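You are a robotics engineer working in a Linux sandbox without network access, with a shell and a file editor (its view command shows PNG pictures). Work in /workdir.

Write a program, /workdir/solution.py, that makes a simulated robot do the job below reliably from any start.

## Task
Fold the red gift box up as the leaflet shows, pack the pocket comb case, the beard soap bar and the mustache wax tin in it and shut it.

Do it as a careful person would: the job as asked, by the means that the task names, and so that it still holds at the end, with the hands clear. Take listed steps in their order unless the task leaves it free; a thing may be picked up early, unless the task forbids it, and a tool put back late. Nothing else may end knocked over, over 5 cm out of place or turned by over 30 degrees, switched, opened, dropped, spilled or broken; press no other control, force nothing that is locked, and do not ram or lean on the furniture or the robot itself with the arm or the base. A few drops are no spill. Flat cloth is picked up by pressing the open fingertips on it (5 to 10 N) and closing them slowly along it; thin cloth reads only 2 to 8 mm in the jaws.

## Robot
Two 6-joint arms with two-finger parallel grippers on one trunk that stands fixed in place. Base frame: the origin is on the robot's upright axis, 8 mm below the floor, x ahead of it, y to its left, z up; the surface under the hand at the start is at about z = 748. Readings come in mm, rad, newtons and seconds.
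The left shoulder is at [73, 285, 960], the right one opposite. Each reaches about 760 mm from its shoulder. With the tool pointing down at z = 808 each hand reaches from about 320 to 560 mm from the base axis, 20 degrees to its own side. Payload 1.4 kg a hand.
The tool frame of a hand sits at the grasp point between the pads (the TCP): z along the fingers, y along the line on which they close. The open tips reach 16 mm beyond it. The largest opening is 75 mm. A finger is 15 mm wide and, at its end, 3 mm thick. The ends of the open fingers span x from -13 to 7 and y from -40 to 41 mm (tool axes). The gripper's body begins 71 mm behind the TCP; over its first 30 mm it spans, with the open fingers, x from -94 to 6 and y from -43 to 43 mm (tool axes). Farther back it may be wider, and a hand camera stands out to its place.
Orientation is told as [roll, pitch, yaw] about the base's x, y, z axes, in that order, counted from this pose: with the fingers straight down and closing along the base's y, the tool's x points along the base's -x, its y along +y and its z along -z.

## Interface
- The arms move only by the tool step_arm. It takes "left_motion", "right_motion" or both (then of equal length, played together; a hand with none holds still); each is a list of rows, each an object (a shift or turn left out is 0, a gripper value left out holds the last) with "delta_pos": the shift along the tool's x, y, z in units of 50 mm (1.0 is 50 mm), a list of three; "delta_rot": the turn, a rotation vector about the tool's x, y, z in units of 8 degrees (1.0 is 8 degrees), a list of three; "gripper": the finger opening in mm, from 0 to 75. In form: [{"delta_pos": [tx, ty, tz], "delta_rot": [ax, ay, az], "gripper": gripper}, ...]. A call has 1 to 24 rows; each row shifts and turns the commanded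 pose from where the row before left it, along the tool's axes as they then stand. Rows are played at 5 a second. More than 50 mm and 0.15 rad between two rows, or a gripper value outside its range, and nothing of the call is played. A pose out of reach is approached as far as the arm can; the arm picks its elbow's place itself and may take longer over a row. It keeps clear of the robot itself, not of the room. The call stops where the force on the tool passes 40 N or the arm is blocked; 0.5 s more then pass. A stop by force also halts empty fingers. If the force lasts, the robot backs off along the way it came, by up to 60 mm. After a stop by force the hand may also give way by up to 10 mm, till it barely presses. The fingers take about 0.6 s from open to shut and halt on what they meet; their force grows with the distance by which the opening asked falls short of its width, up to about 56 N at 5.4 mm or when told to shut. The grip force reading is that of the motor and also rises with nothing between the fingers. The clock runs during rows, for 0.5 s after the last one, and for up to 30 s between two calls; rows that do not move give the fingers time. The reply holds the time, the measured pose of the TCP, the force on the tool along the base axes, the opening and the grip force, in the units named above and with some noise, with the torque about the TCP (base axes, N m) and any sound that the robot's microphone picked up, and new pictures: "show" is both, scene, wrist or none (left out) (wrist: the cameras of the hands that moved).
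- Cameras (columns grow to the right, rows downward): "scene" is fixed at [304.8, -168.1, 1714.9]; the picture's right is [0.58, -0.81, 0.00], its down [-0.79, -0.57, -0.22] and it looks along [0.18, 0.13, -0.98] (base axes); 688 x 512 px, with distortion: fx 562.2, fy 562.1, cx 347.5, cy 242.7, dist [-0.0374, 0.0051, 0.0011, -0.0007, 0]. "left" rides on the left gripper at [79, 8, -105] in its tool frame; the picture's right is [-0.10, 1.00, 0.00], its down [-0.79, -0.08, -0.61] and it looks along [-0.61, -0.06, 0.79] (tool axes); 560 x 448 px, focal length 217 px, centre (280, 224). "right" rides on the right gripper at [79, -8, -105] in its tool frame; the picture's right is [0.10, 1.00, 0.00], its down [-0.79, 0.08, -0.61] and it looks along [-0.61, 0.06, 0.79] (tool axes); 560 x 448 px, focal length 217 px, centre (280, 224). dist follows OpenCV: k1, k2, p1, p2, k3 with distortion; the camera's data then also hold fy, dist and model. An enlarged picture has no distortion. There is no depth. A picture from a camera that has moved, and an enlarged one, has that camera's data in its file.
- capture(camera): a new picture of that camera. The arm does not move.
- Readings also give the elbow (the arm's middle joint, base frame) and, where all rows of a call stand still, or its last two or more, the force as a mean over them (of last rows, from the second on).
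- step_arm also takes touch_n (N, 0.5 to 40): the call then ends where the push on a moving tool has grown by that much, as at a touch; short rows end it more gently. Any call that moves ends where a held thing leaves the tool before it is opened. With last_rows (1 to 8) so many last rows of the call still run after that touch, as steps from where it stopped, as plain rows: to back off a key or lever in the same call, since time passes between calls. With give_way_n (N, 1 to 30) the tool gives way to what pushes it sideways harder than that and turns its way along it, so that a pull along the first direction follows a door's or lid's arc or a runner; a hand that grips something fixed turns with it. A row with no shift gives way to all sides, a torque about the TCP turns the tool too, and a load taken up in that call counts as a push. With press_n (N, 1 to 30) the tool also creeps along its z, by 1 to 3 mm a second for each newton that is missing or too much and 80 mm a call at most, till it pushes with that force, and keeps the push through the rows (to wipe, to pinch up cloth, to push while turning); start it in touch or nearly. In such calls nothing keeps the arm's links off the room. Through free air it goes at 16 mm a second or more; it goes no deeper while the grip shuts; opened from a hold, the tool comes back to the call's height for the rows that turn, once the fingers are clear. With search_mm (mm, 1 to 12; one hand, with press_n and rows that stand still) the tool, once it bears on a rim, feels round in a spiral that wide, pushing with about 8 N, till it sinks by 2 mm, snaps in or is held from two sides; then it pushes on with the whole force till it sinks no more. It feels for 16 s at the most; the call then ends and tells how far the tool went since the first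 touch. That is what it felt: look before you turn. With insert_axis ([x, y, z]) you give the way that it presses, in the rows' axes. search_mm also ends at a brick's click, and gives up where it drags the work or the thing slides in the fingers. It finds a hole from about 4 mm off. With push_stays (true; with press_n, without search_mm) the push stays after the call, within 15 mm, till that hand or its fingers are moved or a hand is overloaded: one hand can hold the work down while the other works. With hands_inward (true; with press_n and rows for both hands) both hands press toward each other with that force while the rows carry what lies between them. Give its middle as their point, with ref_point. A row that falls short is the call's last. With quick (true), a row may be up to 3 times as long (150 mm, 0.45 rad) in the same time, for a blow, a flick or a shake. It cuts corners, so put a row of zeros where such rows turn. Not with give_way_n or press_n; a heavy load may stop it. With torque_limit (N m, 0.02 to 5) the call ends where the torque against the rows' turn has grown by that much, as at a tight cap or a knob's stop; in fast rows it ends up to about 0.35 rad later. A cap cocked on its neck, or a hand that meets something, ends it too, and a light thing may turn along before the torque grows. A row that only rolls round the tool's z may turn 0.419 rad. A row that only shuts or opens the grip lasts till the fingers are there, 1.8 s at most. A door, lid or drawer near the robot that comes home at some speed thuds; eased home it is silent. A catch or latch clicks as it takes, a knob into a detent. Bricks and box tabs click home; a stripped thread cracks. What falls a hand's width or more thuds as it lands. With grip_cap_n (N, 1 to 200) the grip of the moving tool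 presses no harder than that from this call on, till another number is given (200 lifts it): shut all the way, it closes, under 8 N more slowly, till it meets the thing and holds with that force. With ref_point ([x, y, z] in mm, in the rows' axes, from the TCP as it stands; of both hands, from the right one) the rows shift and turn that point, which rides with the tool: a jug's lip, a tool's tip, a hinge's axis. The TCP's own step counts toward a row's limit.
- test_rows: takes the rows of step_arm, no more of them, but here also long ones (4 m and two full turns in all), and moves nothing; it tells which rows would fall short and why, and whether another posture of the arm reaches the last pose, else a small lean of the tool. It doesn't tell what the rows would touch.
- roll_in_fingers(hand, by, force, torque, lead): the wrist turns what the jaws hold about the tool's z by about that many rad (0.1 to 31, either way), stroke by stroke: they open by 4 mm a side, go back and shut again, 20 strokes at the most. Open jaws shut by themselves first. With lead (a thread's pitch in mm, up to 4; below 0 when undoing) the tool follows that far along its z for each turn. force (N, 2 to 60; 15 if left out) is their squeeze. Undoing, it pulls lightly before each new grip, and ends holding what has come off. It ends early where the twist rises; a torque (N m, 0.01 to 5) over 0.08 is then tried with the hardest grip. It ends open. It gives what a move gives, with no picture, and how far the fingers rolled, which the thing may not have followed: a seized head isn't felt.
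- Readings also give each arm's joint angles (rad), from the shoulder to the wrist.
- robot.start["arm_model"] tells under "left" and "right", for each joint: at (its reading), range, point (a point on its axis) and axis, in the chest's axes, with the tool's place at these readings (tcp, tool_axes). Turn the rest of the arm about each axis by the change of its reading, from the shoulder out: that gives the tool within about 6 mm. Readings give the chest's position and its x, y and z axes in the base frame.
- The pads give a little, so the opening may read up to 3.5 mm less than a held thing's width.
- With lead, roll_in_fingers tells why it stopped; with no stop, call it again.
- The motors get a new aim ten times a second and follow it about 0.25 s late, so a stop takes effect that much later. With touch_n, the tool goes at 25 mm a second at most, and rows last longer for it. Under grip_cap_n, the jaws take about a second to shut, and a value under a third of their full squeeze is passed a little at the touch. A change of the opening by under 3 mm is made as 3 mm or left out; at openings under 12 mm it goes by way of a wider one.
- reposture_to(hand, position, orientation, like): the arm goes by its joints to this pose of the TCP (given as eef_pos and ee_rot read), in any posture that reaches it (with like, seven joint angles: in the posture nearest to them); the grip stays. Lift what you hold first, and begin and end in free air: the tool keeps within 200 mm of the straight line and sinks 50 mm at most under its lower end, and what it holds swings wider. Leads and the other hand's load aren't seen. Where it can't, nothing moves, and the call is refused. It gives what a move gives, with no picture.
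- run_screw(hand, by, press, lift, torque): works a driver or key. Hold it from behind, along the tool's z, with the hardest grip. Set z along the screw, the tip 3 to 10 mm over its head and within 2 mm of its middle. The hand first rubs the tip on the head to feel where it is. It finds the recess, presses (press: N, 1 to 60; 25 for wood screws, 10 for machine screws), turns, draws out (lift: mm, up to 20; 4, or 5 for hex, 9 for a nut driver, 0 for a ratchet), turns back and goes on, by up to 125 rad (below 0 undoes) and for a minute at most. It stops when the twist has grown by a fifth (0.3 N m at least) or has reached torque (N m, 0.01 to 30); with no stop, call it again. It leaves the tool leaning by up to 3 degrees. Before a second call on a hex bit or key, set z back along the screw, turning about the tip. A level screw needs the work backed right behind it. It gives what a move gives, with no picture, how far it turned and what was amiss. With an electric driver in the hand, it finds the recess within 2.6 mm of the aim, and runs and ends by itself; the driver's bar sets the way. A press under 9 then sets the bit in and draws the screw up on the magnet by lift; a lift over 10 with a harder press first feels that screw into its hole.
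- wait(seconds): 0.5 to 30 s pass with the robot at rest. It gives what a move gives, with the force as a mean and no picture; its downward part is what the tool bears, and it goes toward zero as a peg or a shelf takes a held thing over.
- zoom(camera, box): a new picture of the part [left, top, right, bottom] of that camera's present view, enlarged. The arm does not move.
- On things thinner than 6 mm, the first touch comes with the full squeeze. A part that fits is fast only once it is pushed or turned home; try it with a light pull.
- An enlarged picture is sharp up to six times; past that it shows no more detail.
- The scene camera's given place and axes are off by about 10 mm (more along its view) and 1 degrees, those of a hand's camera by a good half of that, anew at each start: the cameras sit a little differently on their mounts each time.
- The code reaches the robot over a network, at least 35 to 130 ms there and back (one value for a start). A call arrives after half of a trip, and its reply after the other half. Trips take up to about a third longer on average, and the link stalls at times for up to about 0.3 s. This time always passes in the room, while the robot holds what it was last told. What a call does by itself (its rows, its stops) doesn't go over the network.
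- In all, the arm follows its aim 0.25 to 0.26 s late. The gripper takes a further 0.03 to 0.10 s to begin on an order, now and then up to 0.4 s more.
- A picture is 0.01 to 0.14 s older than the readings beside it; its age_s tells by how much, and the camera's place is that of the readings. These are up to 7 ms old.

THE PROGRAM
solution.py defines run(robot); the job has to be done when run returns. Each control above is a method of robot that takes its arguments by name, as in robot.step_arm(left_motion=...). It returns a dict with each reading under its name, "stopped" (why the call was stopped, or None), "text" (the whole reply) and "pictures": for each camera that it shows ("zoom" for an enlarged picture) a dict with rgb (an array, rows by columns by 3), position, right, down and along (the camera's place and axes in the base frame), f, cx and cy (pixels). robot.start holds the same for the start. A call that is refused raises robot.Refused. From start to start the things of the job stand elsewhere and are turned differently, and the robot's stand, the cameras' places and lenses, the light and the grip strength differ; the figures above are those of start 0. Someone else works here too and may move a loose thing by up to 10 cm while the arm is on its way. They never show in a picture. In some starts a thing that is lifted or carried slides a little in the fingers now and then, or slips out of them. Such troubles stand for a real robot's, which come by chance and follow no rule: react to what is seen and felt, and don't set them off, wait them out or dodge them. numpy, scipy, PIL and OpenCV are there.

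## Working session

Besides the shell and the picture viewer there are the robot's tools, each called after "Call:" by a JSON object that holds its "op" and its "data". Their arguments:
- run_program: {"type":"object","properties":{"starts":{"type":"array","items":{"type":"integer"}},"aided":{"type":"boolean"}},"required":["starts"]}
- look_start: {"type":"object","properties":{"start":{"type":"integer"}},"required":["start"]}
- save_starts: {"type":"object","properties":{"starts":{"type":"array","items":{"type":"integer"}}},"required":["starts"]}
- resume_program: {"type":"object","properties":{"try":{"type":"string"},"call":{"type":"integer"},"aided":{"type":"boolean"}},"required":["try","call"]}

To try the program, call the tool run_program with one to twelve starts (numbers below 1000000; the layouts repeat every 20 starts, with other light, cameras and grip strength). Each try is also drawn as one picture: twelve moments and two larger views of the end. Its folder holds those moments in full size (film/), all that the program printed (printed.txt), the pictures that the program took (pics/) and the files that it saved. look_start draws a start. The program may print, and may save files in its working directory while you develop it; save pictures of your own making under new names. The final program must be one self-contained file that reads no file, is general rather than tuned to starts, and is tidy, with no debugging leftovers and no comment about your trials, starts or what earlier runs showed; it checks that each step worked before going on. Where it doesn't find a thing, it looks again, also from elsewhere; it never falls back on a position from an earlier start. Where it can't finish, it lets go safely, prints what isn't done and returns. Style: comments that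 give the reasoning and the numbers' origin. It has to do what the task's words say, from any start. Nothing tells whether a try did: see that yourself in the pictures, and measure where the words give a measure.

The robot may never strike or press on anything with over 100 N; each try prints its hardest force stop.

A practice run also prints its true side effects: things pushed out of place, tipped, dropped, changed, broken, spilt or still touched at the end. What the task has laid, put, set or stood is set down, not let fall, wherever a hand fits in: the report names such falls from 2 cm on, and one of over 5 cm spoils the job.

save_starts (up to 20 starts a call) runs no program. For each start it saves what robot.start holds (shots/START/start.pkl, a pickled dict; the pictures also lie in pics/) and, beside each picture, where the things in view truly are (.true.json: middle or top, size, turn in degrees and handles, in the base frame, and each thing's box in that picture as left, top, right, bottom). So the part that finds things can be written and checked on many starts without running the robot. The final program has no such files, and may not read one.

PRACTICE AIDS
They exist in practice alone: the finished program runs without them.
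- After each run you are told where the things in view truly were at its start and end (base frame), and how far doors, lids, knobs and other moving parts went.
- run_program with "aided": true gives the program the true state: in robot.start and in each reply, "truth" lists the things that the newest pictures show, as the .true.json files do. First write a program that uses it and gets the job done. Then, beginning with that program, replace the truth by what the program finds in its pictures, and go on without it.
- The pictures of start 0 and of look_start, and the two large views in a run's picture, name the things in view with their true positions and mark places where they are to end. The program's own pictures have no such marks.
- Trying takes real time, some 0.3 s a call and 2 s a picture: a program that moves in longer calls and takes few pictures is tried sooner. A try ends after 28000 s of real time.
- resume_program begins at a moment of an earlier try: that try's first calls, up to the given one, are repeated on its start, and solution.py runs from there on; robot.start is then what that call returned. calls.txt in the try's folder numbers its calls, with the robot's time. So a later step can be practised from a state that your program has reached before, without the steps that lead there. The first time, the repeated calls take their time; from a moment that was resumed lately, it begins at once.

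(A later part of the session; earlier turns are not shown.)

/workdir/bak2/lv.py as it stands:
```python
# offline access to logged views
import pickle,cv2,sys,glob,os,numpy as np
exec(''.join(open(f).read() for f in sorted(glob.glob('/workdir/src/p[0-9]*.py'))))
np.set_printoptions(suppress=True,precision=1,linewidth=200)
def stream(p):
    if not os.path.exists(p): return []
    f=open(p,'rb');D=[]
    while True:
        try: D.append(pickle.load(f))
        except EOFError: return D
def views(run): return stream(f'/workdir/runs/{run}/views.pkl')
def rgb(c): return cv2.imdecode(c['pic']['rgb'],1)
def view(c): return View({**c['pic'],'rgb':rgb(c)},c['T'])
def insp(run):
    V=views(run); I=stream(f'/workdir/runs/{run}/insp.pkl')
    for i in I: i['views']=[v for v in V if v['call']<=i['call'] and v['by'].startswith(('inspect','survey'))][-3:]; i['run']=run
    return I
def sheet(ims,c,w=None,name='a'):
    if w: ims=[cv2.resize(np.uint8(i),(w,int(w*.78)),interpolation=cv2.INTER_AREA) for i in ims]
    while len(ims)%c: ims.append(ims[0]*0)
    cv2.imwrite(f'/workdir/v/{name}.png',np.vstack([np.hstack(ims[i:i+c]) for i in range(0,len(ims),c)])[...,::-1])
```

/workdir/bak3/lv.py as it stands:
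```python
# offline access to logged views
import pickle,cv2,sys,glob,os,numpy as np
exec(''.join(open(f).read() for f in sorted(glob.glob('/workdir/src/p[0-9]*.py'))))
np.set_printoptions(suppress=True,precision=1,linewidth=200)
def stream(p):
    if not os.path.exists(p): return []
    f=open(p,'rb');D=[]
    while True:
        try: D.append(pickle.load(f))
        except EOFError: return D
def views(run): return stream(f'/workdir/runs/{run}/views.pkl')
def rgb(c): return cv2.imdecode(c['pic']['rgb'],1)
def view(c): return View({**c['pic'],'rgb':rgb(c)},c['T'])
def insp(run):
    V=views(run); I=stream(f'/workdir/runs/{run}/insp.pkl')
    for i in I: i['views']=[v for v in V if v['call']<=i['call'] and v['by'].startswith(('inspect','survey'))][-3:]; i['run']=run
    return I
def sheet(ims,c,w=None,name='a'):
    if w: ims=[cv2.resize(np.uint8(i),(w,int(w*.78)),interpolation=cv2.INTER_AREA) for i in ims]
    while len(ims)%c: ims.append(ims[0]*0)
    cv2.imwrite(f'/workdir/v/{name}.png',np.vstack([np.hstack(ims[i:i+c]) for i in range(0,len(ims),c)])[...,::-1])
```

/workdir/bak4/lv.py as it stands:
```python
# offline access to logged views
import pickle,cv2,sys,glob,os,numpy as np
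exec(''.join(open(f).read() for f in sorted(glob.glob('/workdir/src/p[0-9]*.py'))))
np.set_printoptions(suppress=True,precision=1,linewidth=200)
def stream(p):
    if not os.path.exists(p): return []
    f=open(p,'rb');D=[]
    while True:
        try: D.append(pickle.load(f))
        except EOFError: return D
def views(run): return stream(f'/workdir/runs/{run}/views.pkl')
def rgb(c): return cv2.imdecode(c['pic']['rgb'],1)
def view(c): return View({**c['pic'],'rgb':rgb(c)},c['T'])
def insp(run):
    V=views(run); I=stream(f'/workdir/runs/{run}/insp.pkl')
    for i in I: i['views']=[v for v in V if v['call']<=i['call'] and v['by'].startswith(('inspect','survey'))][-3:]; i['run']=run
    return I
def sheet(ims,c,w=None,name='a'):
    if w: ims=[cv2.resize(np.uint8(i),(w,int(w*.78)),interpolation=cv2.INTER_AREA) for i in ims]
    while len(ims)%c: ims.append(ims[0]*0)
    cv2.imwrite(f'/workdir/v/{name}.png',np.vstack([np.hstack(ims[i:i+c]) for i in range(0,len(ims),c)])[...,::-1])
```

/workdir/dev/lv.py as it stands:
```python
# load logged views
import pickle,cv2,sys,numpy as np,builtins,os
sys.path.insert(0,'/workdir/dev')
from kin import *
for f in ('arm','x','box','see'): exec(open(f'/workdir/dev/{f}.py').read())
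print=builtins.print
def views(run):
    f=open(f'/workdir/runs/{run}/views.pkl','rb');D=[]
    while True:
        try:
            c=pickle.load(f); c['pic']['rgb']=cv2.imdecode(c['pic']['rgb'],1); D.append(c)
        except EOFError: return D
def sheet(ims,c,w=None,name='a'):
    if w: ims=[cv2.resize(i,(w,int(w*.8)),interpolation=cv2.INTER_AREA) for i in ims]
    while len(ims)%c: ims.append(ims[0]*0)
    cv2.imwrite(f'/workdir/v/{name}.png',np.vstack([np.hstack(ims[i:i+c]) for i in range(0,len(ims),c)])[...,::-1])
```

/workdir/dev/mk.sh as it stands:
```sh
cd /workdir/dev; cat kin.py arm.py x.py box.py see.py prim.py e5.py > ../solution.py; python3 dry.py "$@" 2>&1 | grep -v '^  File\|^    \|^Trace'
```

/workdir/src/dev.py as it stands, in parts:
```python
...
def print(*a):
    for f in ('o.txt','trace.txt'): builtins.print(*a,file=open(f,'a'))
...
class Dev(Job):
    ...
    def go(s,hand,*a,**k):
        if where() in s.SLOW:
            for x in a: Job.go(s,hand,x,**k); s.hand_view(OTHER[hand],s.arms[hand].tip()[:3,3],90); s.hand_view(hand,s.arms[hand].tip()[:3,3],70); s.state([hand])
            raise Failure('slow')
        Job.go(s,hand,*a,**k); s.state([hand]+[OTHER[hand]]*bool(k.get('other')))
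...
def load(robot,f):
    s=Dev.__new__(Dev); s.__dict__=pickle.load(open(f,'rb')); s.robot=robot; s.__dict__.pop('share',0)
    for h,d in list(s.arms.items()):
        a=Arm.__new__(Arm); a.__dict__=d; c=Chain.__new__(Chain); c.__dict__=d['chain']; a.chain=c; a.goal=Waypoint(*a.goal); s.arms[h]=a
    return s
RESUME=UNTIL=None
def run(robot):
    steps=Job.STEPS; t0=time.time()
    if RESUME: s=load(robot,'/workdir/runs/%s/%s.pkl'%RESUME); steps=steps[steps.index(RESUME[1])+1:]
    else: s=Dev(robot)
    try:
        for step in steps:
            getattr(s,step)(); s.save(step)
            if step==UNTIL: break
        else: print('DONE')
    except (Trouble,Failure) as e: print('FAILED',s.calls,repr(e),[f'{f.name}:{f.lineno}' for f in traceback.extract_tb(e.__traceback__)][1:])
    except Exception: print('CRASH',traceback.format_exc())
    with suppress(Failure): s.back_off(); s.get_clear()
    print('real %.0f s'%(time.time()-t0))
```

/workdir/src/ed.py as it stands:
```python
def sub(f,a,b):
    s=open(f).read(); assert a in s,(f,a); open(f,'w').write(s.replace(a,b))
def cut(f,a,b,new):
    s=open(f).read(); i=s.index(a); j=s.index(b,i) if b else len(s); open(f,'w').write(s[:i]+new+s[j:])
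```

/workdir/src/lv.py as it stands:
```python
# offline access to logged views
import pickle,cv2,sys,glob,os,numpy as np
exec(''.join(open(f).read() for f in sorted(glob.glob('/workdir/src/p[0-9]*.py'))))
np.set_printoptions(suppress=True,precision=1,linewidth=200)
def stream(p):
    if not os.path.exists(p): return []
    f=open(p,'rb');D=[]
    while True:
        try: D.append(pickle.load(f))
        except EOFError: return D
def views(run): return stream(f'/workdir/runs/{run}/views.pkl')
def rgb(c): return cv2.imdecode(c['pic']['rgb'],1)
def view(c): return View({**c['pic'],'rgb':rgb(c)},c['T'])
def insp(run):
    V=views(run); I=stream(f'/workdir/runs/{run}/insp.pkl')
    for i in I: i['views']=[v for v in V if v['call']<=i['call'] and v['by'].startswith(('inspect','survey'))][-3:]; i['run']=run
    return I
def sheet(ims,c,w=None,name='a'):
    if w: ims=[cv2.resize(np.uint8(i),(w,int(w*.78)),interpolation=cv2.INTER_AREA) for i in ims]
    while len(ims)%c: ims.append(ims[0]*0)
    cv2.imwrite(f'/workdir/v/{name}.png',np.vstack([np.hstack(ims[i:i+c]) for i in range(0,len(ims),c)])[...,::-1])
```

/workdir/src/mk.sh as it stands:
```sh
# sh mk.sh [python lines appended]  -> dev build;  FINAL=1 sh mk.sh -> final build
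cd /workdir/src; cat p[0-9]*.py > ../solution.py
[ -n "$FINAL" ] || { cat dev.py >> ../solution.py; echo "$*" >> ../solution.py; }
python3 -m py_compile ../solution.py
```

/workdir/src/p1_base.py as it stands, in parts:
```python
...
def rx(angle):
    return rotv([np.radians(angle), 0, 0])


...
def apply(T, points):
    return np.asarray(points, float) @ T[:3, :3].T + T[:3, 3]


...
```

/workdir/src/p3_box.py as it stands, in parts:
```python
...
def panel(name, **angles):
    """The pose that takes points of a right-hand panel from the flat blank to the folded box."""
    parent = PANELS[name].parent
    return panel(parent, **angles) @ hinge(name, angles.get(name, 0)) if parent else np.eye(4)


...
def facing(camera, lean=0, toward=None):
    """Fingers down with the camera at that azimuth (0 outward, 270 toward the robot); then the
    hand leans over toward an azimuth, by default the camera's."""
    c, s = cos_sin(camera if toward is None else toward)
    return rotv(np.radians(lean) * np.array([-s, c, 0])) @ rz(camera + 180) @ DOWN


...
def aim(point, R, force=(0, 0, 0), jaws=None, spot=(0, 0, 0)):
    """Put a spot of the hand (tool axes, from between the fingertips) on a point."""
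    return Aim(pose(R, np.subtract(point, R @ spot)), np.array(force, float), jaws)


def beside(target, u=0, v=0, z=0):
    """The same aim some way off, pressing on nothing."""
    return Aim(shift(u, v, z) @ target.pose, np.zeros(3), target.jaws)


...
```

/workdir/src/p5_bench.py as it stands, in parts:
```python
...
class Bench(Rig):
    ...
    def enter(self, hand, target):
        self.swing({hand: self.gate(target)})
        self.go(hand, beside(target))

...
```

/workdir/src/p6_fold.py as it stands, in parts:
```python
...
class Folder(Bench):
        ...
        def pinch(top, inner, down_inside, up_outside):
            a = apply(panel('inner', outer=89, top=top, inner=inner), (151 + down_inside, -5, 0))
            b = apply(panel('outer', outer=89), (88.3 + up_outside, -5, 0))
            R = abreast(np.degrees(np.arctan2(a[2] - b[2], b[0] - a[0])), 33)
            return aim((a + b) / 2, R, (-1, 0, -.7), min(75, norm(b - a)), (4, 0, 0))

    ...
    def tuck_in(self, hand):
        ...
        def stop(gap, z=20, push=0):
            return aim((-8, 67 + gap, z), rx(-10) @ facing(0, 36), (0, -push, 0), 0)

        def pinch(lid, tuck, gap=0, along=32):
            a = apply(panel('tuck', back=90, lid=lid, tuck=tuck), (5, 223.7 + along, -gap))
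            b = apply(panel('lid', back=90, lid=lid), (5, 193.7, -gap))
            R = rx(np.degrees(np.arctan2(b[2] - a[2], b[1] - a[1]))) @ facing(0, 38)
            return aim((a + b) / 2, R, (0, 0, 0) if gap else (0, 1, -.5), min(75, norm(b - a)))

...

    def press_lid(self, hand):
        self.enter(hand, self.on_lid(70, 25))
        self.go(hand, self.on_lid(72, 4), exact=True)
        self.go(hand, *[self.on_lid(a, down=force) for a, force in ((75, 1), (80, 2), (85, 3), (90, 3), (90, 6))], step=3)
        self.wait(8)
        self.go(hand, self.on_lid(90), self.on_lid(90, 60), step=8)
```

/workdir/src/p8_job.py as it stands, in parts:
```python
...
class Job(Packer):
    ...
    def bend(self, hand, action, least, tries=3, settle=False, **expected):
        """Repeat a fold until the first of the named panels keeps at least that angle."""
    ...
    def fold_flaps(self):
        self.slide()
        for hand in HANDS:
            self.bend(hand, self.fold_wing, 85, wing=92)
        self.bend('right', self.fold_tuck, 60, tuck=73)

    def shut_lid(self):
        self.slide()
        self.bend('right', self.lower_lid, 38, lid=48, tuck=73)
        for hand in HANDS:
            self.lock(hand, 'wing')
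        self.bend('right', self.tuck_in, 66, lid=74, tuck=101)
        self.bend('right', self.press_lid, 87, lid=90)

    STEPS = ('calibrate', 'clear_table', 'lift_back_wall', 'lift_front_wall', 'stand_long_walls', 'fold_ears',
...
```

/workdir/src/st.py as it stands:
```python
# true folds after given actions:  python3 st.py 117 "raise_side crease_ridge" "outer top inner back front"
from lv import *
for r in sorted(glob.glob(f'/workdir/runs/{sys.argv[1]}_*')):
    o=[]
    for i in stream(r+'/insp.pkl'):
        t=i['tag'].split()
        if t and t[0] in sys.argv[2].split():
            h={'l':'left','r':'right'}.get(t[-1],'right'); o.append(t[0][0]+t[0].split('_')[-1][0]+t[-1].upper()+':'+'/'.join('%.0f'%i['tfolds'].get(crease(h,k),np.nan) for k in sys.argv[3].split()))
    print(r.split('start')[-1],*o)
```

```bash
cd /workdir/src; export OMP_NUM_THREADS=1; python3 st.py 118 "fold_wing fold_tuck lower_lid tuck_in press_lid" "wing tuck lid"; for s in 28 20; do echo == $s; grep -nE 'fold_tuck|lower_lid|tuck_in|press_lid' /workdir/runs/118_start$s/trace.txt | cut -d: -f2- | cut -c1-170 | head -42; done
```

```text
20 fwL:92/nan/1 fwR:98/nan/2 ftR:98/nan/2 llR:98/nan/49 tiR:98/nan/74 plR:98/nan/91
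21 fwL:95/nan/1 fwR:93/nan/1 ftR:93/nan/2 llR:93/nan/48 tiR:93/nan/73 plR:93/nan/91
24 fwL:95/nan/1 fwR:93/nan/0 ftR:92/nan/1 llR:92/nan/48 tiR:92/nan/71 plR:92/nan/91
28 fwL:97/nan/1 fwR:97/nan/1 ftR:97/nan/2 llR:97/nan/48 tiR:97/nan/48 tiR:96/nan/49 tiR:96/nan/50
30 fwL:96/nan/1 fwR:96/nan/1 ftR:96/nan/2 llR:96/nan/48 tiR:96/nan/48 tiR:96/nan/49 tiR:96/nan/50
33
35 fwL:95/nan/0 fwR:95/nan/0 ftR:95/nan/1 llR:95/nan/48 tiR:95/nan/67 plR:95/nan/91
36 fwL:99/nan/0 fwR:99/nan/1 ftR:99/nan/1 llR:99/nan/48 tiR:99/nan/49 tiR:99/nan/50 tiR:99/nan/50
37 fwL:99/nan/1 fwR:98/nan/1 ftR:98/nan/2 llR:97/nan/48 tiR:97/nan/50 tiR:97/nan/50 tiR:97/nan/51
39 fwL:94/nan/1 fwR:96/nan/1 ftR:96/nan/1 llR:96/nan/48 tiR:96/nan/68 plR:96/nan/91
== 28
901 fold_tuck:16 R[ -0.8  55.4 177.8] g40 F[-1 -1  0] box[-0.2 -1.8  0.2]
  !! 902 fold_tuck:17 stopped in row 10 (right hand): the held thing left the tool
903 fold_tuck:17 R[ -0.6  64.2 168.6] g4 F[ 1 -2  0]  b=87 l=-5.7 tk=90
904 fold_tuck:18 
905 fold_tuck:19 R[ -3.8   1.2 235.5] g0 F[-2  0  0] box[-1.   1.3  1.8] b=90 l=0.6 tk=52
909 fold_tuck:23 R[  0.1  31.6 206.4] g0 F[ 1 -1  0] box[-1.   1.3  1.8]
910 fold_tuck:25 R[  5.5  14.1 173.3] g0 F[-2  1  3] box[-1.   1.3  1.8] l=3.9 tk=81
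911 fold_tuck:25 R[  4.8  21.4 152.4] g0 F[1 0 6] box[-1.1  1.4  1.9] tk=115
912 fold_tuck:26 box[-1.1  1.4  1.9]
913 fold_tuck:28 R[ -1.6  19.4 205.1] g0 F[ 1  0 -1] box[-1.   1.3  1.8] l=1.6 tk=68
919 fold_tuck r mv[0 3 1] sh0.69 tk=67
930 lower_lid:4 R[ -3.5  69.1 199.2] g0 F[ 2 -3 -1] box[-0.5 -2.   0.1]
932 lower_lid:5 R[ -5.2  71.1 148.7] g0 F[ 0 -1  0] box[-0.5 -2.   0.1]
933 lower_lid:6 R[ -2.6  -7.3 118.2] g0 F[-1  3  1] box[ 0.2 -2.2 -0.3] b=92 l=46
934 lower_lid:7 box[ 0.2 -2.2 -0.3]
935 lower_lid:8 R[ -6.3  16.9 139.8] g0 F[ 1 -2 -2] box[ 0.2 -2.2 -0.3] l=26
936 lower_lid:9 L[223.4 -40.7 102.3] g0 F[0 0 0] box[ 0.  -2.1 -0.3]
937 lower_lid:10 R[ -2.6 -23.1  78.1] g0 F[ 1 -1  1] box[ 0.  -2.1 -0.3] l=77
938 lower_lid:11 box[ 0.  -2.1 -0.3]
939 lower_lid:12 R[ -5.9  11.5 144.1] g0 F[ 0 -2  0] box[ 0.  -3.1 -0.3] l=47
944 lower_lid r sh0.70 l=50 tk=66
946 tuck_in:15 R[ -6.6  80.2 111.1] g0 F[ 1 -5  0] 
950 tuck_in:16 R[-6.6 70.4 18.8] g0 F[-1  0  0] box[-0.3 -1.5  0.2]
952 tuck_in:17 L[ 44.8 -29.5 162.6] g68 F[ 1 -2  0] 
956 tuck_in:18 L[  4.6 -28.5 123.8] g68 F[-1  1  0] 
957 tuck_in:19 R[-8.2 67.6 18.3] g0 F[0 3 0] 
958 tuck_in:21 L[  5.4 -29.5 105. ] g47 F[-1  0  0] R[-7.3 63.8 18. ] g0 F[0 3 0]  l=58 tk=82
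959 tuck_in:21 L[  7.  -32.4  92.6] g36 F[ 1 -2  3] R[-6.5 65.  17.8] g0 F[-1  3  1]  f=90 l=65 tk=98
960 tuck_in:21 L[  6.8 -35.2  81.8] g36 F[ 1 -2  3] R[-5.  66.2 17.9] g0 F[0 1 1] box[ 0.8  3.5 -1. ] l=72 tk=95
961 tuck_in:21 L[  6.  -37.6  71.7] g36 F[ 1 -3  4] R[-4.8 66.8 17.9] g0 F[1 2 1] box[ 1.4  4.5 -1.5] l=78 tk=91
962 tuck_in:21 L[  5.1 -39.6  67.1] g36 F[ 1 -1  1] R[-4.8 66.8 17.9] g0 F[0 1 0] box[ 1.4  4.5 -1.7] l=80 tk=88
963 tuck_in:23 L[  4.2 -38.5  71. ] g60 F[ 0  0 -1] R[-4.3 67.4 17.8] g0 F[ 0 -1  1] box[ 1.4  4.5 -1.7] l=72 tk=84
964 tuck_in:24 L[  4.9 -49.6 113. ] g60 F[0 0 0] R[-5.1 81.5 98.7] g0 F[ 1 -2 -1] box[ 1.5  4.5 -1.7] l=53 tk=71
970 tuck_in r mv[ 1  6 -1] sh0.68 l=51 tk=66
972 tuck_in:15 R[ -6.9  79.4 111.8] g0 F[ 1 -1  0] box[-0.3 -1.6  0. ]
977 tuck_in:16 R[-7.3 70.7 18.8] g0 F[ 0  0 -1] box[-0.3 -1.6  0. ]
979 tuck_in:17 L[ 44.7 -31.9 160.9] g69 F[ 1 -2  0] box[-0.3 -1.6  0. ]
983 tuck_in:18 L[  4.9 -29.6 122.9] g69 F[0 1 0] box[-0.3 -1.6  0. ]
984 tuck_in:19 R[-7.5 67.8 17.4] g0 F[-1  2  0] box[-0.3 -1.6  0. ]
985 tuck_in:21 L[  5.6 -29.7 105.8] g47 F[0 0 1] R[-6.4 62.1 16.6] g0 F[0 2 0] box[-0.3 -1.6  0. ] l=58 tk=82
986 tuck_in:21 L[  7.2 -34.2  92.8] g37 F[ 0 -1  1] R[-6.6 62.5 16.7] g0 F[0 1 1] box[-0.3 -1.6  0. ] l=66 tk=98
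987 tuck_in:21 L[  7.2 -36.8  81. ] g37 F[ 0 -2  2] R[-5.3 64.5 16.7] g0 F[1 1 1]  l=74 tk=93
== 20
1114 fold_tuck:16 R[ -1.   56.4 179.3] g40 F[0 1 1] 
1115 fold_tuck:17 R[  0.4  62.6 168.6] g4 F[ 1 -2  0] box[-1.8 -0.2  0.4] l=-3.5 tk=86
1116 fold_tuck:18 box[-1.8 -0.2  0.4]
  !! 1117 fold_tuck:19 stopped in row 3 (right hand): the held thing left the tool
1118 fold_tuck:19 R[ -2.5   1.3 233.3] g0 F[ 1  0 -1] box[-2.3  0.7  0.8] l=1.4 tk=50
1123 fold_tuck:23 R[  3.5  32.4 204.4] g0 F[ 0 -1  2] box[-2.3  0.7  0.8]
1124 fold_tuck:25 R[  3.6  12.5 173.6] g0 F[-1  1  2] box[-2.3  0.7  0.8] l=5.3 tk=77
1125 fold_tuck:25 R[  3.3  22.5 153.6] g0 F[-1 -1  5] box[-2.3  0.7  0.8] tk=114
1126 fold_tuck:26 box[-2.3  0.7  0.8]
1127 fold_tuck:28 R[ -1.4  19.9 205.5] g0 F[ 0 -1 -1] box[-2.3  0.7  0.8] l=1.6 tk=68
1135 fold_tuck r sh0.72 tk=67
1146 lower_lid:4 R[ -4.3  70.3 198.6] g0 F[ 1 -3 -3] box[-1.7 -1.  -0. ]
1150 lower_lid:5 R[ -4.7  70.9 147.6] g0 F[1 0 1] box[-1.7 -1.  -0. ]
1151 lower_lid:6 R[ -3.8  -8.9 118.1] g0 F[-1  3  1]  b=91 l=47
1152 lower_lid:7 
1153 lower_lid:8 R[ -6.   16.5 139.1] g0 F[ 0 -1  0]  l=27
1154 lower_lid:9 L[225.2 -36.2 102.2] g0 F[-2 -1  1] 
1155 lower_lid:10 R[ -3.5 -25.3  75.6] g0 F[1 0 2]  l=79
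1156 lower_lid:11 
1157 lower_lid:12 R[ -6.9  11.7 143.5] g0 F[ 1 -3  1]  l=49
1164 lower_lid r l=51 tk=65
1166 tuck_in:15 R[ -6.4  77.5 111.9] g0 F[ 0 -1  0] box[-1.6 -0.5 -0.3]
1168 tuck_in:16 R[-7.8 71.2 19.9] g0 F[0 0 2] 
1170 tuck_in:17 L[ 44.7 -31.3 158.8] g69 F[ 1 -2  0] box[-1.6 -0.5 -0.3]
1175 tuck_in:18 L[  5.  -30.9 123.2] g69 F[0 0 0] box[-1.6 -0.5 -0.3]
1176 tuck_in:19 R[-7.5 66.5 17.6] g0 F[-1  3 -1] box[-1.6 -0.5 -0.3]
1177 tuck_in:21 L[  5.1 -28.9 104.2] g49 F[-1  1  1] R[-7.3 63.7 17.7] g0 F[0 3 0] box[-1.6 -0.5 -0.3] l=57 tk=84
1178 tuck_in:21 L[  6.2 -30.9  91.9] g36 F[-1 -1  1] R[-7.4 64.  17.7] g0 F[0 4 0]  l=64 tk=106
1179 tuck_in:21 L[  5.7 -34.4  80.2] g36 F[ 1 -2  2] R[-7.4 64.  17.7] g0 F[0 3 1]  l=71
1180 tuck_in:21 L[  5.2 -36.2  72.4] g36 F[ 0 -1  1] R[-7.4 64.  17.8] g0 F[-1  1 -1]  l=76
1181 tuck_in:21 L[  4.1 -37.   70.7] g36 F[ 2 -3  2] R[-7.4 64.1 17.8] g0 F[ 1  2 -1] 
1182 tuck_in:23 L[  5.8 -37.6  70.7] g60 F[ 0 -1 -1] R[-7.1 66.1 18.1] g0 F[ 0  0 -1]  l=74 tk=101
1183 tuck_in:24 L[  7.4 -50.5 110.1] g60 F[ 1  0 -1] R[ -9.9  81.6 107.5] g0 F[ 0 -2 -1] 
1191 tuck_in r sh0.69 l=76 tk=91
1193 press_lid:1 R[ -3.6 -15.6 116.9] g0 F[ 2 -2  1] 
1198 press_lid:2 R[ -4.4 -25.5  93.3] g0 F[-1  0  0] 
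1199 press_lid:3 R[  0.5 -35.   57.4] g0 F[-1  0  6]  l=91 tk=88
1200 press_lid:4 
1201 press_lid:5 R[ -4.3 -31.3 123.3] g0 F[ 1 -1 -2] 
1208 press_lid r err[ 2.3 -0.7 -0.4] sh0.55 l=89 tk=85
```

```bash
cd /workdir/src; for s in 35 39 21 24 36; do echo == $s; grep -E 'tuck_in:2|press_lid:[235]' /workdir/runs/118_start$s/trace.txt | sed 's/R\[.*\] g0 F\[[^]]*\]//; s/box\[[^]]*\]//' | cut -c1-120 | head -10; done; grep -h -- '-- ' /workdir/runs/118_start{28,30,36,37}/o.txt | grep -E 'pack_things|fold_flaps'; cat mg.py | head -40
```

```text
== 35
1132 tuck_in:21 L[  5.  -28.4 104.5] g48 F[0 1 0]   l=54 tk=91
1133 tuck_in:21 L[  5.6 -29.7  93.5] g37 F[-1  1  1]   l=60 tk=112
1134 tuck_in:21 L[  5.9 -32.5  83.9] g37 F[ 0 -1  2]   l=67
1135 tuck_in:21 L[  5.9 -34.8  73.7] g37 F[ 0 -2  1]   l=73
1136 tuck_in:21 L[  5.2 -36.7  71.3] g37 F[ 1 -1  2]   l=74
1137 tuck_in:23 L[  2.1 -34.   77.3] g60 F[0 0 0]   l=69 tk=104
1138 tuck_in:24 L[  8.  -52.5 107.5] g60 F[ 0  1 -1]   l=67
1148 press_lid:2  
1149 press_lid:3   l=91 tk=89
1151 press_lid:5  
== 39
1008 tuck_in:21 L[  5.2 -25.9 108.1] g46 F[-1  0  1]   l=52 tk=93
1009 tuck_in:21 L[  5.7 -27.6  97.8] g36 F[-1  0  2]   l=59 tk=113
1010 tuck_in:21 L[  5.6 -31.5  87.1] g36 F[ 0 -2  1]   l=66
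1011 tuck_in:21 L[  5.2 -34.   76.9] g36 F[1 0 0]   l=72
1012 tuck_in:21 L[  4.7 -36.5  72.4] g37 F[ 3 -2  1]   l=74 tk=110
1013 tuck_in:23 L[  1.7 -35.2  78. ] g59 F[-1  0 -1]   l=68 tk=103
1014 tuck_in:24 L[  6.4 -50.6 115.5] g60 F[ 0  1 -1]  
1026 press_lid:2  
1027 press_lid:3   l=91 tk=89
1029 press_lid:5  
== 21
1177 tuck_in:21 L[  5.3 -25.  106.4] g47 F[-1  1  0]   l=55 tk=94
1178 tuck_in:21 L[  6.3 -29.4  94.2] g37 F[ 0 -1  2]   l=63 tk=113
1179 tuck_in:21 L[  6.5 -32.4  81.1] g37 F[-1 -1  2]   l=72
1180 tuck_in:21 L[  6.7 -34.7  72.4] g37 F[ 0 -1  1]   l=78 tk=111
1181 tuck_in:21 L[  6.  -36.2  70.7] g37 F[ 2 -3  4]  
1182 tuck_in:23 L[  4.4 -37.1  72.4] g60 F[-1  1 -1]   l=73 tk=101
1183 tuck_in:24 L[  7.5 -49.1 112.5] g60 F[ 0  1 -2]  
1196 press_lid:2  
1197 press_lid:3   l=91 tk=89
1199 press_lid:5  
== 24
1019 tuck_in:21 L[  2.8 -25.9 106.8] g47 F[-2  1  0]   l=55 tk=91
1020 tuck_in:21 L[  3.5 -28.5  94.3] g36 F[-2  0  0]   l=63 tk=114
1021 tuck_in:21 L[  3.8 -31.1  84.5] g36 F[ 0 -2  1]   l=70
1022 tuck_in:21 L[  2.7 -34.   74.3] g36 F[-1  0  1]   l=77
1023 tuck_in:21 L[  2.9 -36.7  70.8] g36 F[ 2 -2  2]   tk=108
1024 tuck_in:23 L[  3.7 -36.4  71.7] g60 F[-1 -1 -2]   l=71 tk=102
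1025 tuck_in:24 L[  6.2 -48.7 111.9] g60 F[ 0  0 -2]  
1034 press_lid:2  
1035 press_lid:3   l=91 tk=89
1037 press_lid:5  
== 36
983 tuck_in:21 L[  3.5 -28.3 104.6] g47 F[-1  1  0]   l=58 tk=86
984 tuck_in:21 L[  5.4 -33.1  92.4] g36 F[-1 -1  1]   l=66 tk=98
985 tuck_in:21 L[  4.9 -38.   80.4] g36 F[ 3 -3  3]   f=91 l=73 tk=94
986 tuck_in:21 L[  4.2 -40.3  72.2] g36 F[ 1 -3  2]   l=78 tk=90
987 tuck_in:21 L[  3.5 -42.2  66.8] g36 F[ 1 -3  2]   l=81 tk=88
988 tuck_in:23 L[  2.7 -39.2  71.3] g60 F[ 0  0 -1]   l=75 tk=84
989 tuck_in:24 L[  3.3 -47.1 113.3] g60 F[ 0 -1 -1]   l=55 tk=70
1011 tuck_in:21 L[  4.9 -27.8 106.1] g47 F[-1  0  0]   l=60 tk=82
1012 tuck_in:21 L[  5.7 -33.5  91. ] g37 F[ 1 -2  1]   l=70 tk=95
1013 tuck_in:21 L[  5.2 -38.2  79.6] g37 F[ 1 -2  2]   l=77 tk=91
-- pack_things 852
-- fold_flaps 919
-- pack_things 1082
-- fold_flaps 1185
-- pack_things 872
-- fold_flaps 939
-- pack_things 982
-- fold_flaps 1055
# margins of the COMMANDED poses to the trunk and the joint limits, for real calibrations.  python3 mg.py "[375,395]" action...
import dry; from dry import *
import pickle
cv2.setNumThreads(1)
def load(f):
    s=M.__new__(M); s.__dict__=pickle.load(open(f,'rb'))
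    for h,d in list(s.arms.items()):
        a=Arm.__new__(Arm); a.__dict__=d; c=Chain.__new__(Chain); c.__dict__=d['chain']; a.chain=c; a.goal=Waypoint(*a.goal); s.arms[h]=a
    return s
class M(Job):
    def play(s,paths,**o):
        w=dry.where().split('<'); w=[x for x in w if x.split(':')[0] not in('swing','enter','leave','<listcomp>')][0]
        for h,p in paths.items():
            a=s.arms[h]
            for k,pt in enumerate(p):
                a.row(pt,True); a.q=pt.q; a.width=pt.jaws
                if k%3==2 or k==len(p)-1:
                    q=a.chain.inverse(a.command,a.q,a.chain.limits+[-1,1]); pp=viz.hand(a.command@TIP,a.width,h)+viz.links(h,q)
                    d=[np.hypot(np.maximum(P[:,0]-130,0),np.maximum(P[:,2]-830,0)).min()-42 for P in pp[:-2]]
                    m=np.degrees(np.minimum(q-a.chain.limits[:,0],a.chain.limits[:,1]-q))
                    s.m=[min(s.m[0],(round(min(d)),w,'p%d'%np.argmin(d))),min(s.m[1],(round(m.min()),w,'j%d'%(m.argmin()+1)))]
    def settle(s,h): pass
    def wait(s,t): pass
UP=dict(back=86,front=88); EARS=dict(UP,back_ear=93,front_ear=93); SIDE=dict(EARS,outer=90,top=90,inner=90)
ACT=dict(pop_ear_b=({},'back'),raise_wall_b=(dict(back_ear=33),'back'),flatten_ear_b=(dict(back=35,back_ear=36),'back'),pop_ear_f=({},'front'),raise_wall_f=(dict(front_ear=33),'front'),flatten_ear_f=(dict(front=40,front_ear=36),'front'),
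 stand_back=(dict(back=33),),stand_front=(dict(front=40),),fold_back_ear=(UP,),fold_front_ear=(UP,),pop_side=(EARS,),raise_side=(EARS,),latch_side=(EARS,),fold_wing=(SIDE,),fold_tuck=(SIDE,),lower_lid=(SIDE,),tuck_in=(dict(SIDE,lid=48,tuck=77),),press_lid=(SIDE,))
def one(f,x,n):
    s=load(f); s.box=level(x,0,s.box[2,3],-90); s.m=[(999,),(999,)]; s.folding=True; s.way_out={}
    for a in s.arms.values(): a.learn=lambda b:None
    s.withdraw(); s.m=[(999,),(999,)]
    for h in HANDS: s.folds.update({crease(h,k):v for k,v in ACT[n][0].items()})
    for h in HANDS if n.startswith(('fold_b','fold_f','fold_w')) or 'side' in n else ['right']:
        try: getattr(s,n[:-2] if n[-2]=='_' else n)(h,*ACT[n][1:]); s.withdraw()
        except Trouble as t: s.m[1]=(-99,'unreach'); break
    return s.m
if __name__=='__main__':
    import multiprocessing as mp
    F=sorted(glob.glob('/workdir/runs/%s/calibrate.pkl'%os.environ.get('R','111_start*')))
    with mp.Pool(2) as p:
      for n in sys.argv[2:] or ACT:
```

```bash
cd /workdir/src; cat > e.py <<'EOF'
from ed import *
cut('p6_fold.py','''        def pinch(lid, tuck, gap=0, along=32):''','''    def press_lid''','''        def pinch(lid, tuck, gap=0):
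            a = apply(panel('tuck', back=90, lid=lid, tuck=tuck), (5, 258.7, -gap))
            b = apply(panel('lid', back=90, lid=lid), (5, 193.7, -gap))
            R = rx(np.degrees(np.arctan2(b[2] - a[2], b[1] - a[1]))) @ facing(0, 38)
            return aim((a + b) / 2, R, (0, np.interp(tuck, (70, 110), (0, 2)), 0), min(75, norm(b - a)))

        def press(lid):     # the rear finger alone; the other one passes outside the front wall
            point = apply(panel('lid', back=90, lid=lid), (5, 193.7, -4))
            return aim(point, rx(10) @ facing(0, 38), (0, 0, -1), 56, (0, -28, 0))

        over = beside(pinch(lid, tuck, 14))
        self.enter(hand, stop(12, 110))
        self.go(hand, stop(8, 40), stop(4), step=15, exact=True)
        self.enter(steerer, beside(over, 40, 0, 40))
        self.go(steerer, over, exact=True)
        self.go(hand, stop(0), step=3)
        # The pinch drags the lid up to 10 degrees lower than its aim, so it is completed high above the wall.
        for shapes in [(lid, tuck), (46, 85)], [(44, 100), (44, 118)], [(52, 118)], [(60, 118)], [(66, 116)]:
            self.go(steerer, *[pinch(*shape) for shape in shapes], other=[stop(0, push=1.5)], step=3, turn=.05)
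        self.go(steerer, press(74), other=[stop(0)], step=3, turn=.05)
        self.go(steerer, press(86), step=3)
        self.go(steerer, beside(press(86), z=60), other=[stop(10), stop(15, 108)])

''')
sub('p8_job.py','''        self.bend('right', self.tuck_in, 66, lid=74, tuck=101)
        self.bend('right', self.press_lid, 87, lid=90)
''','''        self.bend('right', attempt, 87, lid=90)
''')
sub('p8_job.py','''    def shut_lid(self):
''','''    def shut_lid(self):
        def attempt(hand):      # with its flap outside the box, the lid springs back to 55 degrees or less
            self.bend(hand, self.tuck_in, 62, tries=4, lid=78, tuck=95)
            self.press_lid(hand)

''')
sub('dev.py',"""s=load(robot,'/workdir/runs/%s/%s.pkl'%RESUME);""","""s=min((load(robot,f) for f in __import__('glob').glob('/workdir/runs/%s*/%s.pkl'%RESUME)),key=lambda s:abs(s.reply.get('time_s',0)-robot.start['time_s'])+sum(norm(a.reading[:3,3]-robot.start.get(h+'_eef_pos',a.reading[:3,3])) for h,a in s.arms.items()));""")
EOF
python3 e.py; sh mk.sh "RESUME=('118','fold_flaps')"; export OMP_NUM_THREADS=1; python3 mg.py "[383,399]" tuck_in; python3 - <<'EOF'
import pickle,glob
import sys; sys.path.insert(0,'/workdir')
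for f in sorted(glob.glob('/workdir/runs/118*/fold_flaps.pkl')):
    d=pickle.load(open(f,'rb')); print(f,list(d['reply'])[:6],d['reply'].get('time_s'),d['calls'])
EOF
cat /workdir/runs/118_start33/o.txt | tail -22 | cut -c1-150; cat tt.py lv.py
```

```text
tuck_in 383 body 73 tuck_in:26 p12 [76, 77, 79] joint 8 tuck_in:19 j4 [11, 13, 14]
tuck_in 399 body 84 tuck_in:26 p12 [87, 88, 90] joint 5 tuck_in:19 j4 [8, 10, 12]
/workdir/runs/118_start20/fold_flaps.pkl ['stopped', 'text', '1.80 times; it has an f, cx and cy of its own', 'truth'] None 1135
/workdir/runs/118_start21/fold_flaps.pkl ['stopped', 'text', '1.79 times; it has an f, cx and cy of its own', 'truth'] None 1135
/workdir/runs/118_start24/fold_flaps.pkl ['stopped', 'text', '1.78 times; it has an f, cx and cy of its own', 'truth'] None 980
/workdir/runs/118_start28/fold_flaps.pkl ['stopped', 'text', '1.87 times; it has an f, cx and cy of its own', 'truth'] None 919
/workdir/runs/118_start30/fold_flaps.pkl ['stopped', 'text', '1.79 times; it has an f, cx and cy of its own', 'truth'] None 1185
/workdir/runs/118_start35/fold_flaps.pkl ['stopped', 'text', '1.81 times; it has an f, cx and cy of its own', 'truth'] None 1065
/workdir/runs/118_start36/fold_flaps.pkl ['stopped', 'text', '1.78 times; it has an f, cx and cy of its own', 'truth'] None 939
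/workdir/runs/118_start37/fold_flaps.pkl ['stopped', 'text', '1.78 times; it has an f, cx and cy of its own', 'truth'] None 1055
/workdir/runs/118_start39/fold_flaps.pkl ['stopped', 'text', '1.85 times; it has an f, cx and cy of its own', 'truth'] None 964
  in soap [  28   28 -179]
  find err wax tin [   8.2 -986.3]
pack the wax tin: the left hand cannot reach [ 295. -608.  829.]
836 pack w sh0.70
  find err wax tin [ -28.4 -982.3]
pack the wax tin: the left hand cannot reach [ 258. -604.  829.]
846 pack w sh0.68
  find err wax tin [  13.4 -985.3]
pack the wax tin: the left hand cannot reach [ 300. -607.  829.]
856 pack w sh0.69
  find err wax tin [  14.6 -985.3]
pack the wax tin: the left hand cannot reach [ 301. -607.  829.]
866 pack w sh0.69
  find err wax tin [   5.2 -985.3]
pack the wax tin: the left hand cannot reach [ 292. -607.  829.]
873 pack w sh0.69
  find err wax tin [  11.8 -986.3]
pack the wax tin: the left hand cannot reach [ 299. -608.  829.]
880 pack w sh0.69
  find err wax tin [  11.2 -986.3]
FAILED 886 Failure('could not pack the wax tin') ['pack_things:1993', 'until:1885']
real 1790 s
from lv import *
R=[]
for r in sorted(glob.glob('/workdir/runs/'+sys.argv[1])):
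  for c in views(r.split('/')[-1]):
    if not c['by'].startswith(('pick','find:5','find:10')): continue
    for n,N in {'comb case':'pocket comb case','soap bar':'beard soap bar','wax tin':'mustache wax tin'}.items():
        t=c['truth'].get(N)
        if t is None or n[0] not in sys.argv[2]: continue
        v=view(c); T=c['G']@level(*t['centre'][:2],t['foot_top_z'][0],t['yaw'])
        if norm(v.project(T[:3,3])-v.rgb.shape[1::-1]*np.array(.5))<70:
            p=fit_thing(v,n,T@shift(2,2,0)); R.append((99 if p is None else round(float(norm((p-T)[:2,3])),1),r[-11:],c['call'],c['cam'],n[0]))
for cam in 0,1:
    S=sorted(x for x in R if (x[3]=='scene')==cam); print(len(S),S[len(S)//2][0],S[int(len(S)*.9)][0],[(x[0],x[1][-2:],x[2]) for x in S[-7:]])
# offline access to logged views
import pickle,cv2,sys,glob,os,numpy as np
exec(''.join(open(f).read() for f in sorted(glob.glob('/workdir/src/p[0-9]*.py'))))
np.set_printoptions(suppress=True,precision=1,linewidth=200)
def stream(p):
    if not os.path.exists(p): return []
    f=open(p,'rb');D=[]
    while True:
        try: D.append(pickle.load(f))
        except EOFError: return D
def views(run): return stream(f'/workdir/runs/{run}/views.pkl')
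def rgb(c): return cv2.imdecode(c['pic']['rgb'],1)
def view(c): return View({**c['pic'],'rgb':rgb(c)},c['T'])
def insp(run):
    V=views(run); I=stream(f'/workdir/runs/{run}/insp.pkl')
    for i in I: i['views']=[v for v in V if v['call']<=i['call'] and v['by'].startswith(('inspect','survey'))][-3:]; i['run']=run
    return I
def sheet(ims,c,w=None,name='a'):
    if w: ims=[cv2.resize(np.uint8(i),(w,int(w*.78)),interpolation=cv2.INTER_AREA) for i in ims]
    while len(ims)%c: ims.append(ims[0]*0)
    cv2.imwrite(f'/workdir/v/{name}.png',np.vstack([np.hstack(ims[i:i+c]) for i in range(0,len(ims),c)])[...,::-1])
```

```bash
cd /workdir/src; cat > e.py <<'EOF'
from ed import *
cut('dev.py',"key=lambda s:abs(s.reply.get","; steps=steps[","""key=lambda s:np.mean([norm(np.subtract(t['centre'],s.truth[t['name']]['centre'])) for t in robot.start['truth'] if 'centre' in t and t['name'] in s.truth]))""")
EOF
python3 e.py; sh mk.sh "RESUME=('118','fold_flaps')"; export OMP_NUM_THREADS=1; cat > t.py <<'EOF'
from lv import *
V=[c for c in views('118_start33') if 815<c['call']<836 and c['by'].startswith('find')]
print([(c['call'],c['by']) for c in V])
sheet([rgb(c) for c in V[-2:]],2,640)
EOF
python3 t.py
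```

```text
[(828, 'find:4'), (829, 'find:5'), (831, 'find:4'), (832, 'find:5')]
```

View /workdir/v/a.png

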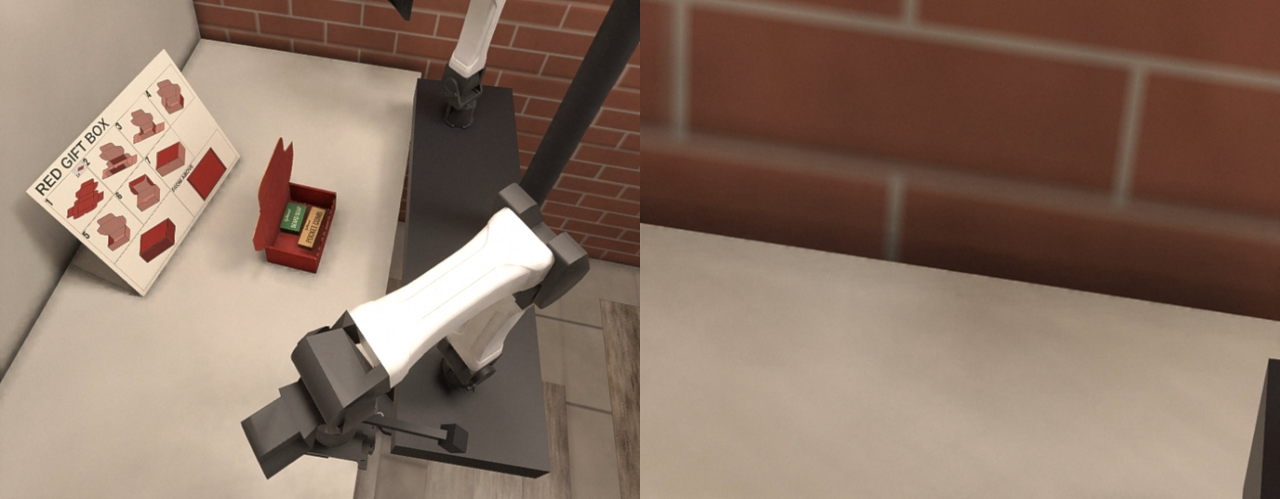

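Call:
{"op": "resume_program", "data": {"try": "118_start36", "call": 939, "aided": true}}

```text
start 36: the program ran to its end; ended at 1871 s after 139 calls; force stops 0; side effects: none; picture: runs/119_start36/film.png
truly, at the start (base frame, mm): red gift box middle [409.0, -161.0, 742.0], turned -93.0 degrees; pocket comb case middle [537.0, -378.0, 749.0], turned -38.0 degrees; red gift box inside top [413.0, -161.0, 743.0], turned -93.0 degrees; beard soap bar middle [374.0, -323.0, 753.0], turned -62.0 degrees; mustache wax tin middle [380.0, 244.0, 750.0], turned -89.0 degrees; red gift box right front ear middle [320.0, -266.0, 742.0], turned to -0.0 degrees (shut 90.0, open 0.0); red gift box front wall middle [325.0, -156.0, 742.0], turned to 0.0 degrees (shut 90.0, open 0.0); red gift box right outer wall middle [403.0, -278.0, 742.0], turned to -0.0 degrees (shut 90.0, open 0.0); red gift box left front ear middle [332.0, -46.0, 742.0], turned to -0.0 degrees (shut 90.0, open 0.0); red gift box right wall top middle [401.0, -309.0, 742.0], turned to 0.0 degrees (shut 90.0, open 0.0); red gift box right inner wall middle [399.0, -340.0, 742.0], turned to 0.0 degrees (shut 90.0, open 0.0); red gift box left inner wall middle [419.0, 19.0, 742.0], turned to 0.0 degrees (shut 90.0, open 0.0); red gift box left wall top middle [417.0, -12.0, 742.0], turned to 0.0 degrees (shut 90.0, open 0.0); red gift box left outer wall middle [416.0, -43.0, 742.0], turned to -0.0 degrees (shut 90.0, open 0.0); red gift box right back ear middle [486.0, -275.0, 742.0], turned to -0.0 degrees (shut 90.0, open 0.0); red gift box back wall middle [494.0, -165.0, 742.0], turned to -0.0 degrees (shut 90.0, open 0.0)
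truly, at the end (base frame, mm): red gift box middle [367.0, -3.0, 742.0], turned -88.0 degrees; pocket comb case middle [332.0, -12.0, 751.0], turned 89.0 degrees; red gift box inside top [371.0, -3.0, 743.0], turned -88.0 degrees; beard soap bar middle [397.0, -32.0, 753.0], turned 94.0 degrees; mustache wax tin middle [390.0, 43.0, 752.0], turned 3.0 degrees; red gift box right lid wing middle [366.0, -79.0, 816.0], turned to 98.7 degrees (shut 90.0, open 0.0); red gift box right wall top middle [369.0, -89.0, 800.0], turned to 88.0 degrees (shut 90.0, open 0.0); red gift box left lid wing middle [361.0, 74.0, 816.0], turned to 98.3 degrees (shut 90.0, open 0.0); red gift box left wall top middle [364.0, 84.0, 800.0], turned to 95.8 degrees (shut 90.0, open 0.0); red gift box right front ear middle [338.0, -90.0, 770.0], turned to 89.5 degrees (shut 90.0, open 0.0); red gift box right outer wall middle [370.0, -91.0, 771.0], turned to 89.6 degrees (shut 90.0, open 0.0); red gift box right inner wall middle [369.0, -86.0, 772.0], turned to 91.8 degrees (shut 90.0, open 0.0); red gift box left front ear middle [332.0, 82.0, 770.0], turned to 89.5 degrees (shut 90.0, open 0.0); red gift box left outer wall middle [364.0, 86.0, 771.0], turned to 89.6 degrees (shut 90.0, open 0.0); red gift box right back ear middle [400.0, -88.0, 769.0], turned to 89.5 degrees (shut 90.0, open 0.0); red gift box left inner wall middle [364.0, 81.0, 771.0], turned to 83.9 degrees (shut 90.0, open 0.0)
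truly, parts that move: red gift box right front ear turns from 90 (shut) to 0 (open) degrees: -0 at the start, -30.5 to 158 on the way, 89.5 at the end; red gift box front wall turns from 90 (shut) to 0 (open) degrees: 0 at the start, 0 to 153.1 on the way, 89.8 at the end; red gift box right outer wall turns from 90 (shut) to 0 (open) degrees: -0 at the start, -0.2 to 90.5 on the way, 89.6 at the end; red gift box left front ear turns from 90 (shut) to 0 (open) degrees: -0 at the start, -28 to 158.2 on the way, 89.5 at the end; red gift box right wall top turns from 90 (shut) to 0 (open) degrees: 0 at the start, -0.6 to 98.9 on the way, 88 at the end; red gift box right inner wall turns from 90 (shut) to 0 (open) degrees: 0 at the start, -0.4 to 110 on the way, 91.8 at the end; red gift box left inner wall turns from 90 (shut) to 0 (open) degrees: 0 at the start, 0 to 99.8 on the way, 83.9 at the end; red gift box left wall top turns from 90 (shut) to 0 (open) degrees: 0 at the start, -0.6 to 100.8 on the way, 95.8 at the end
```

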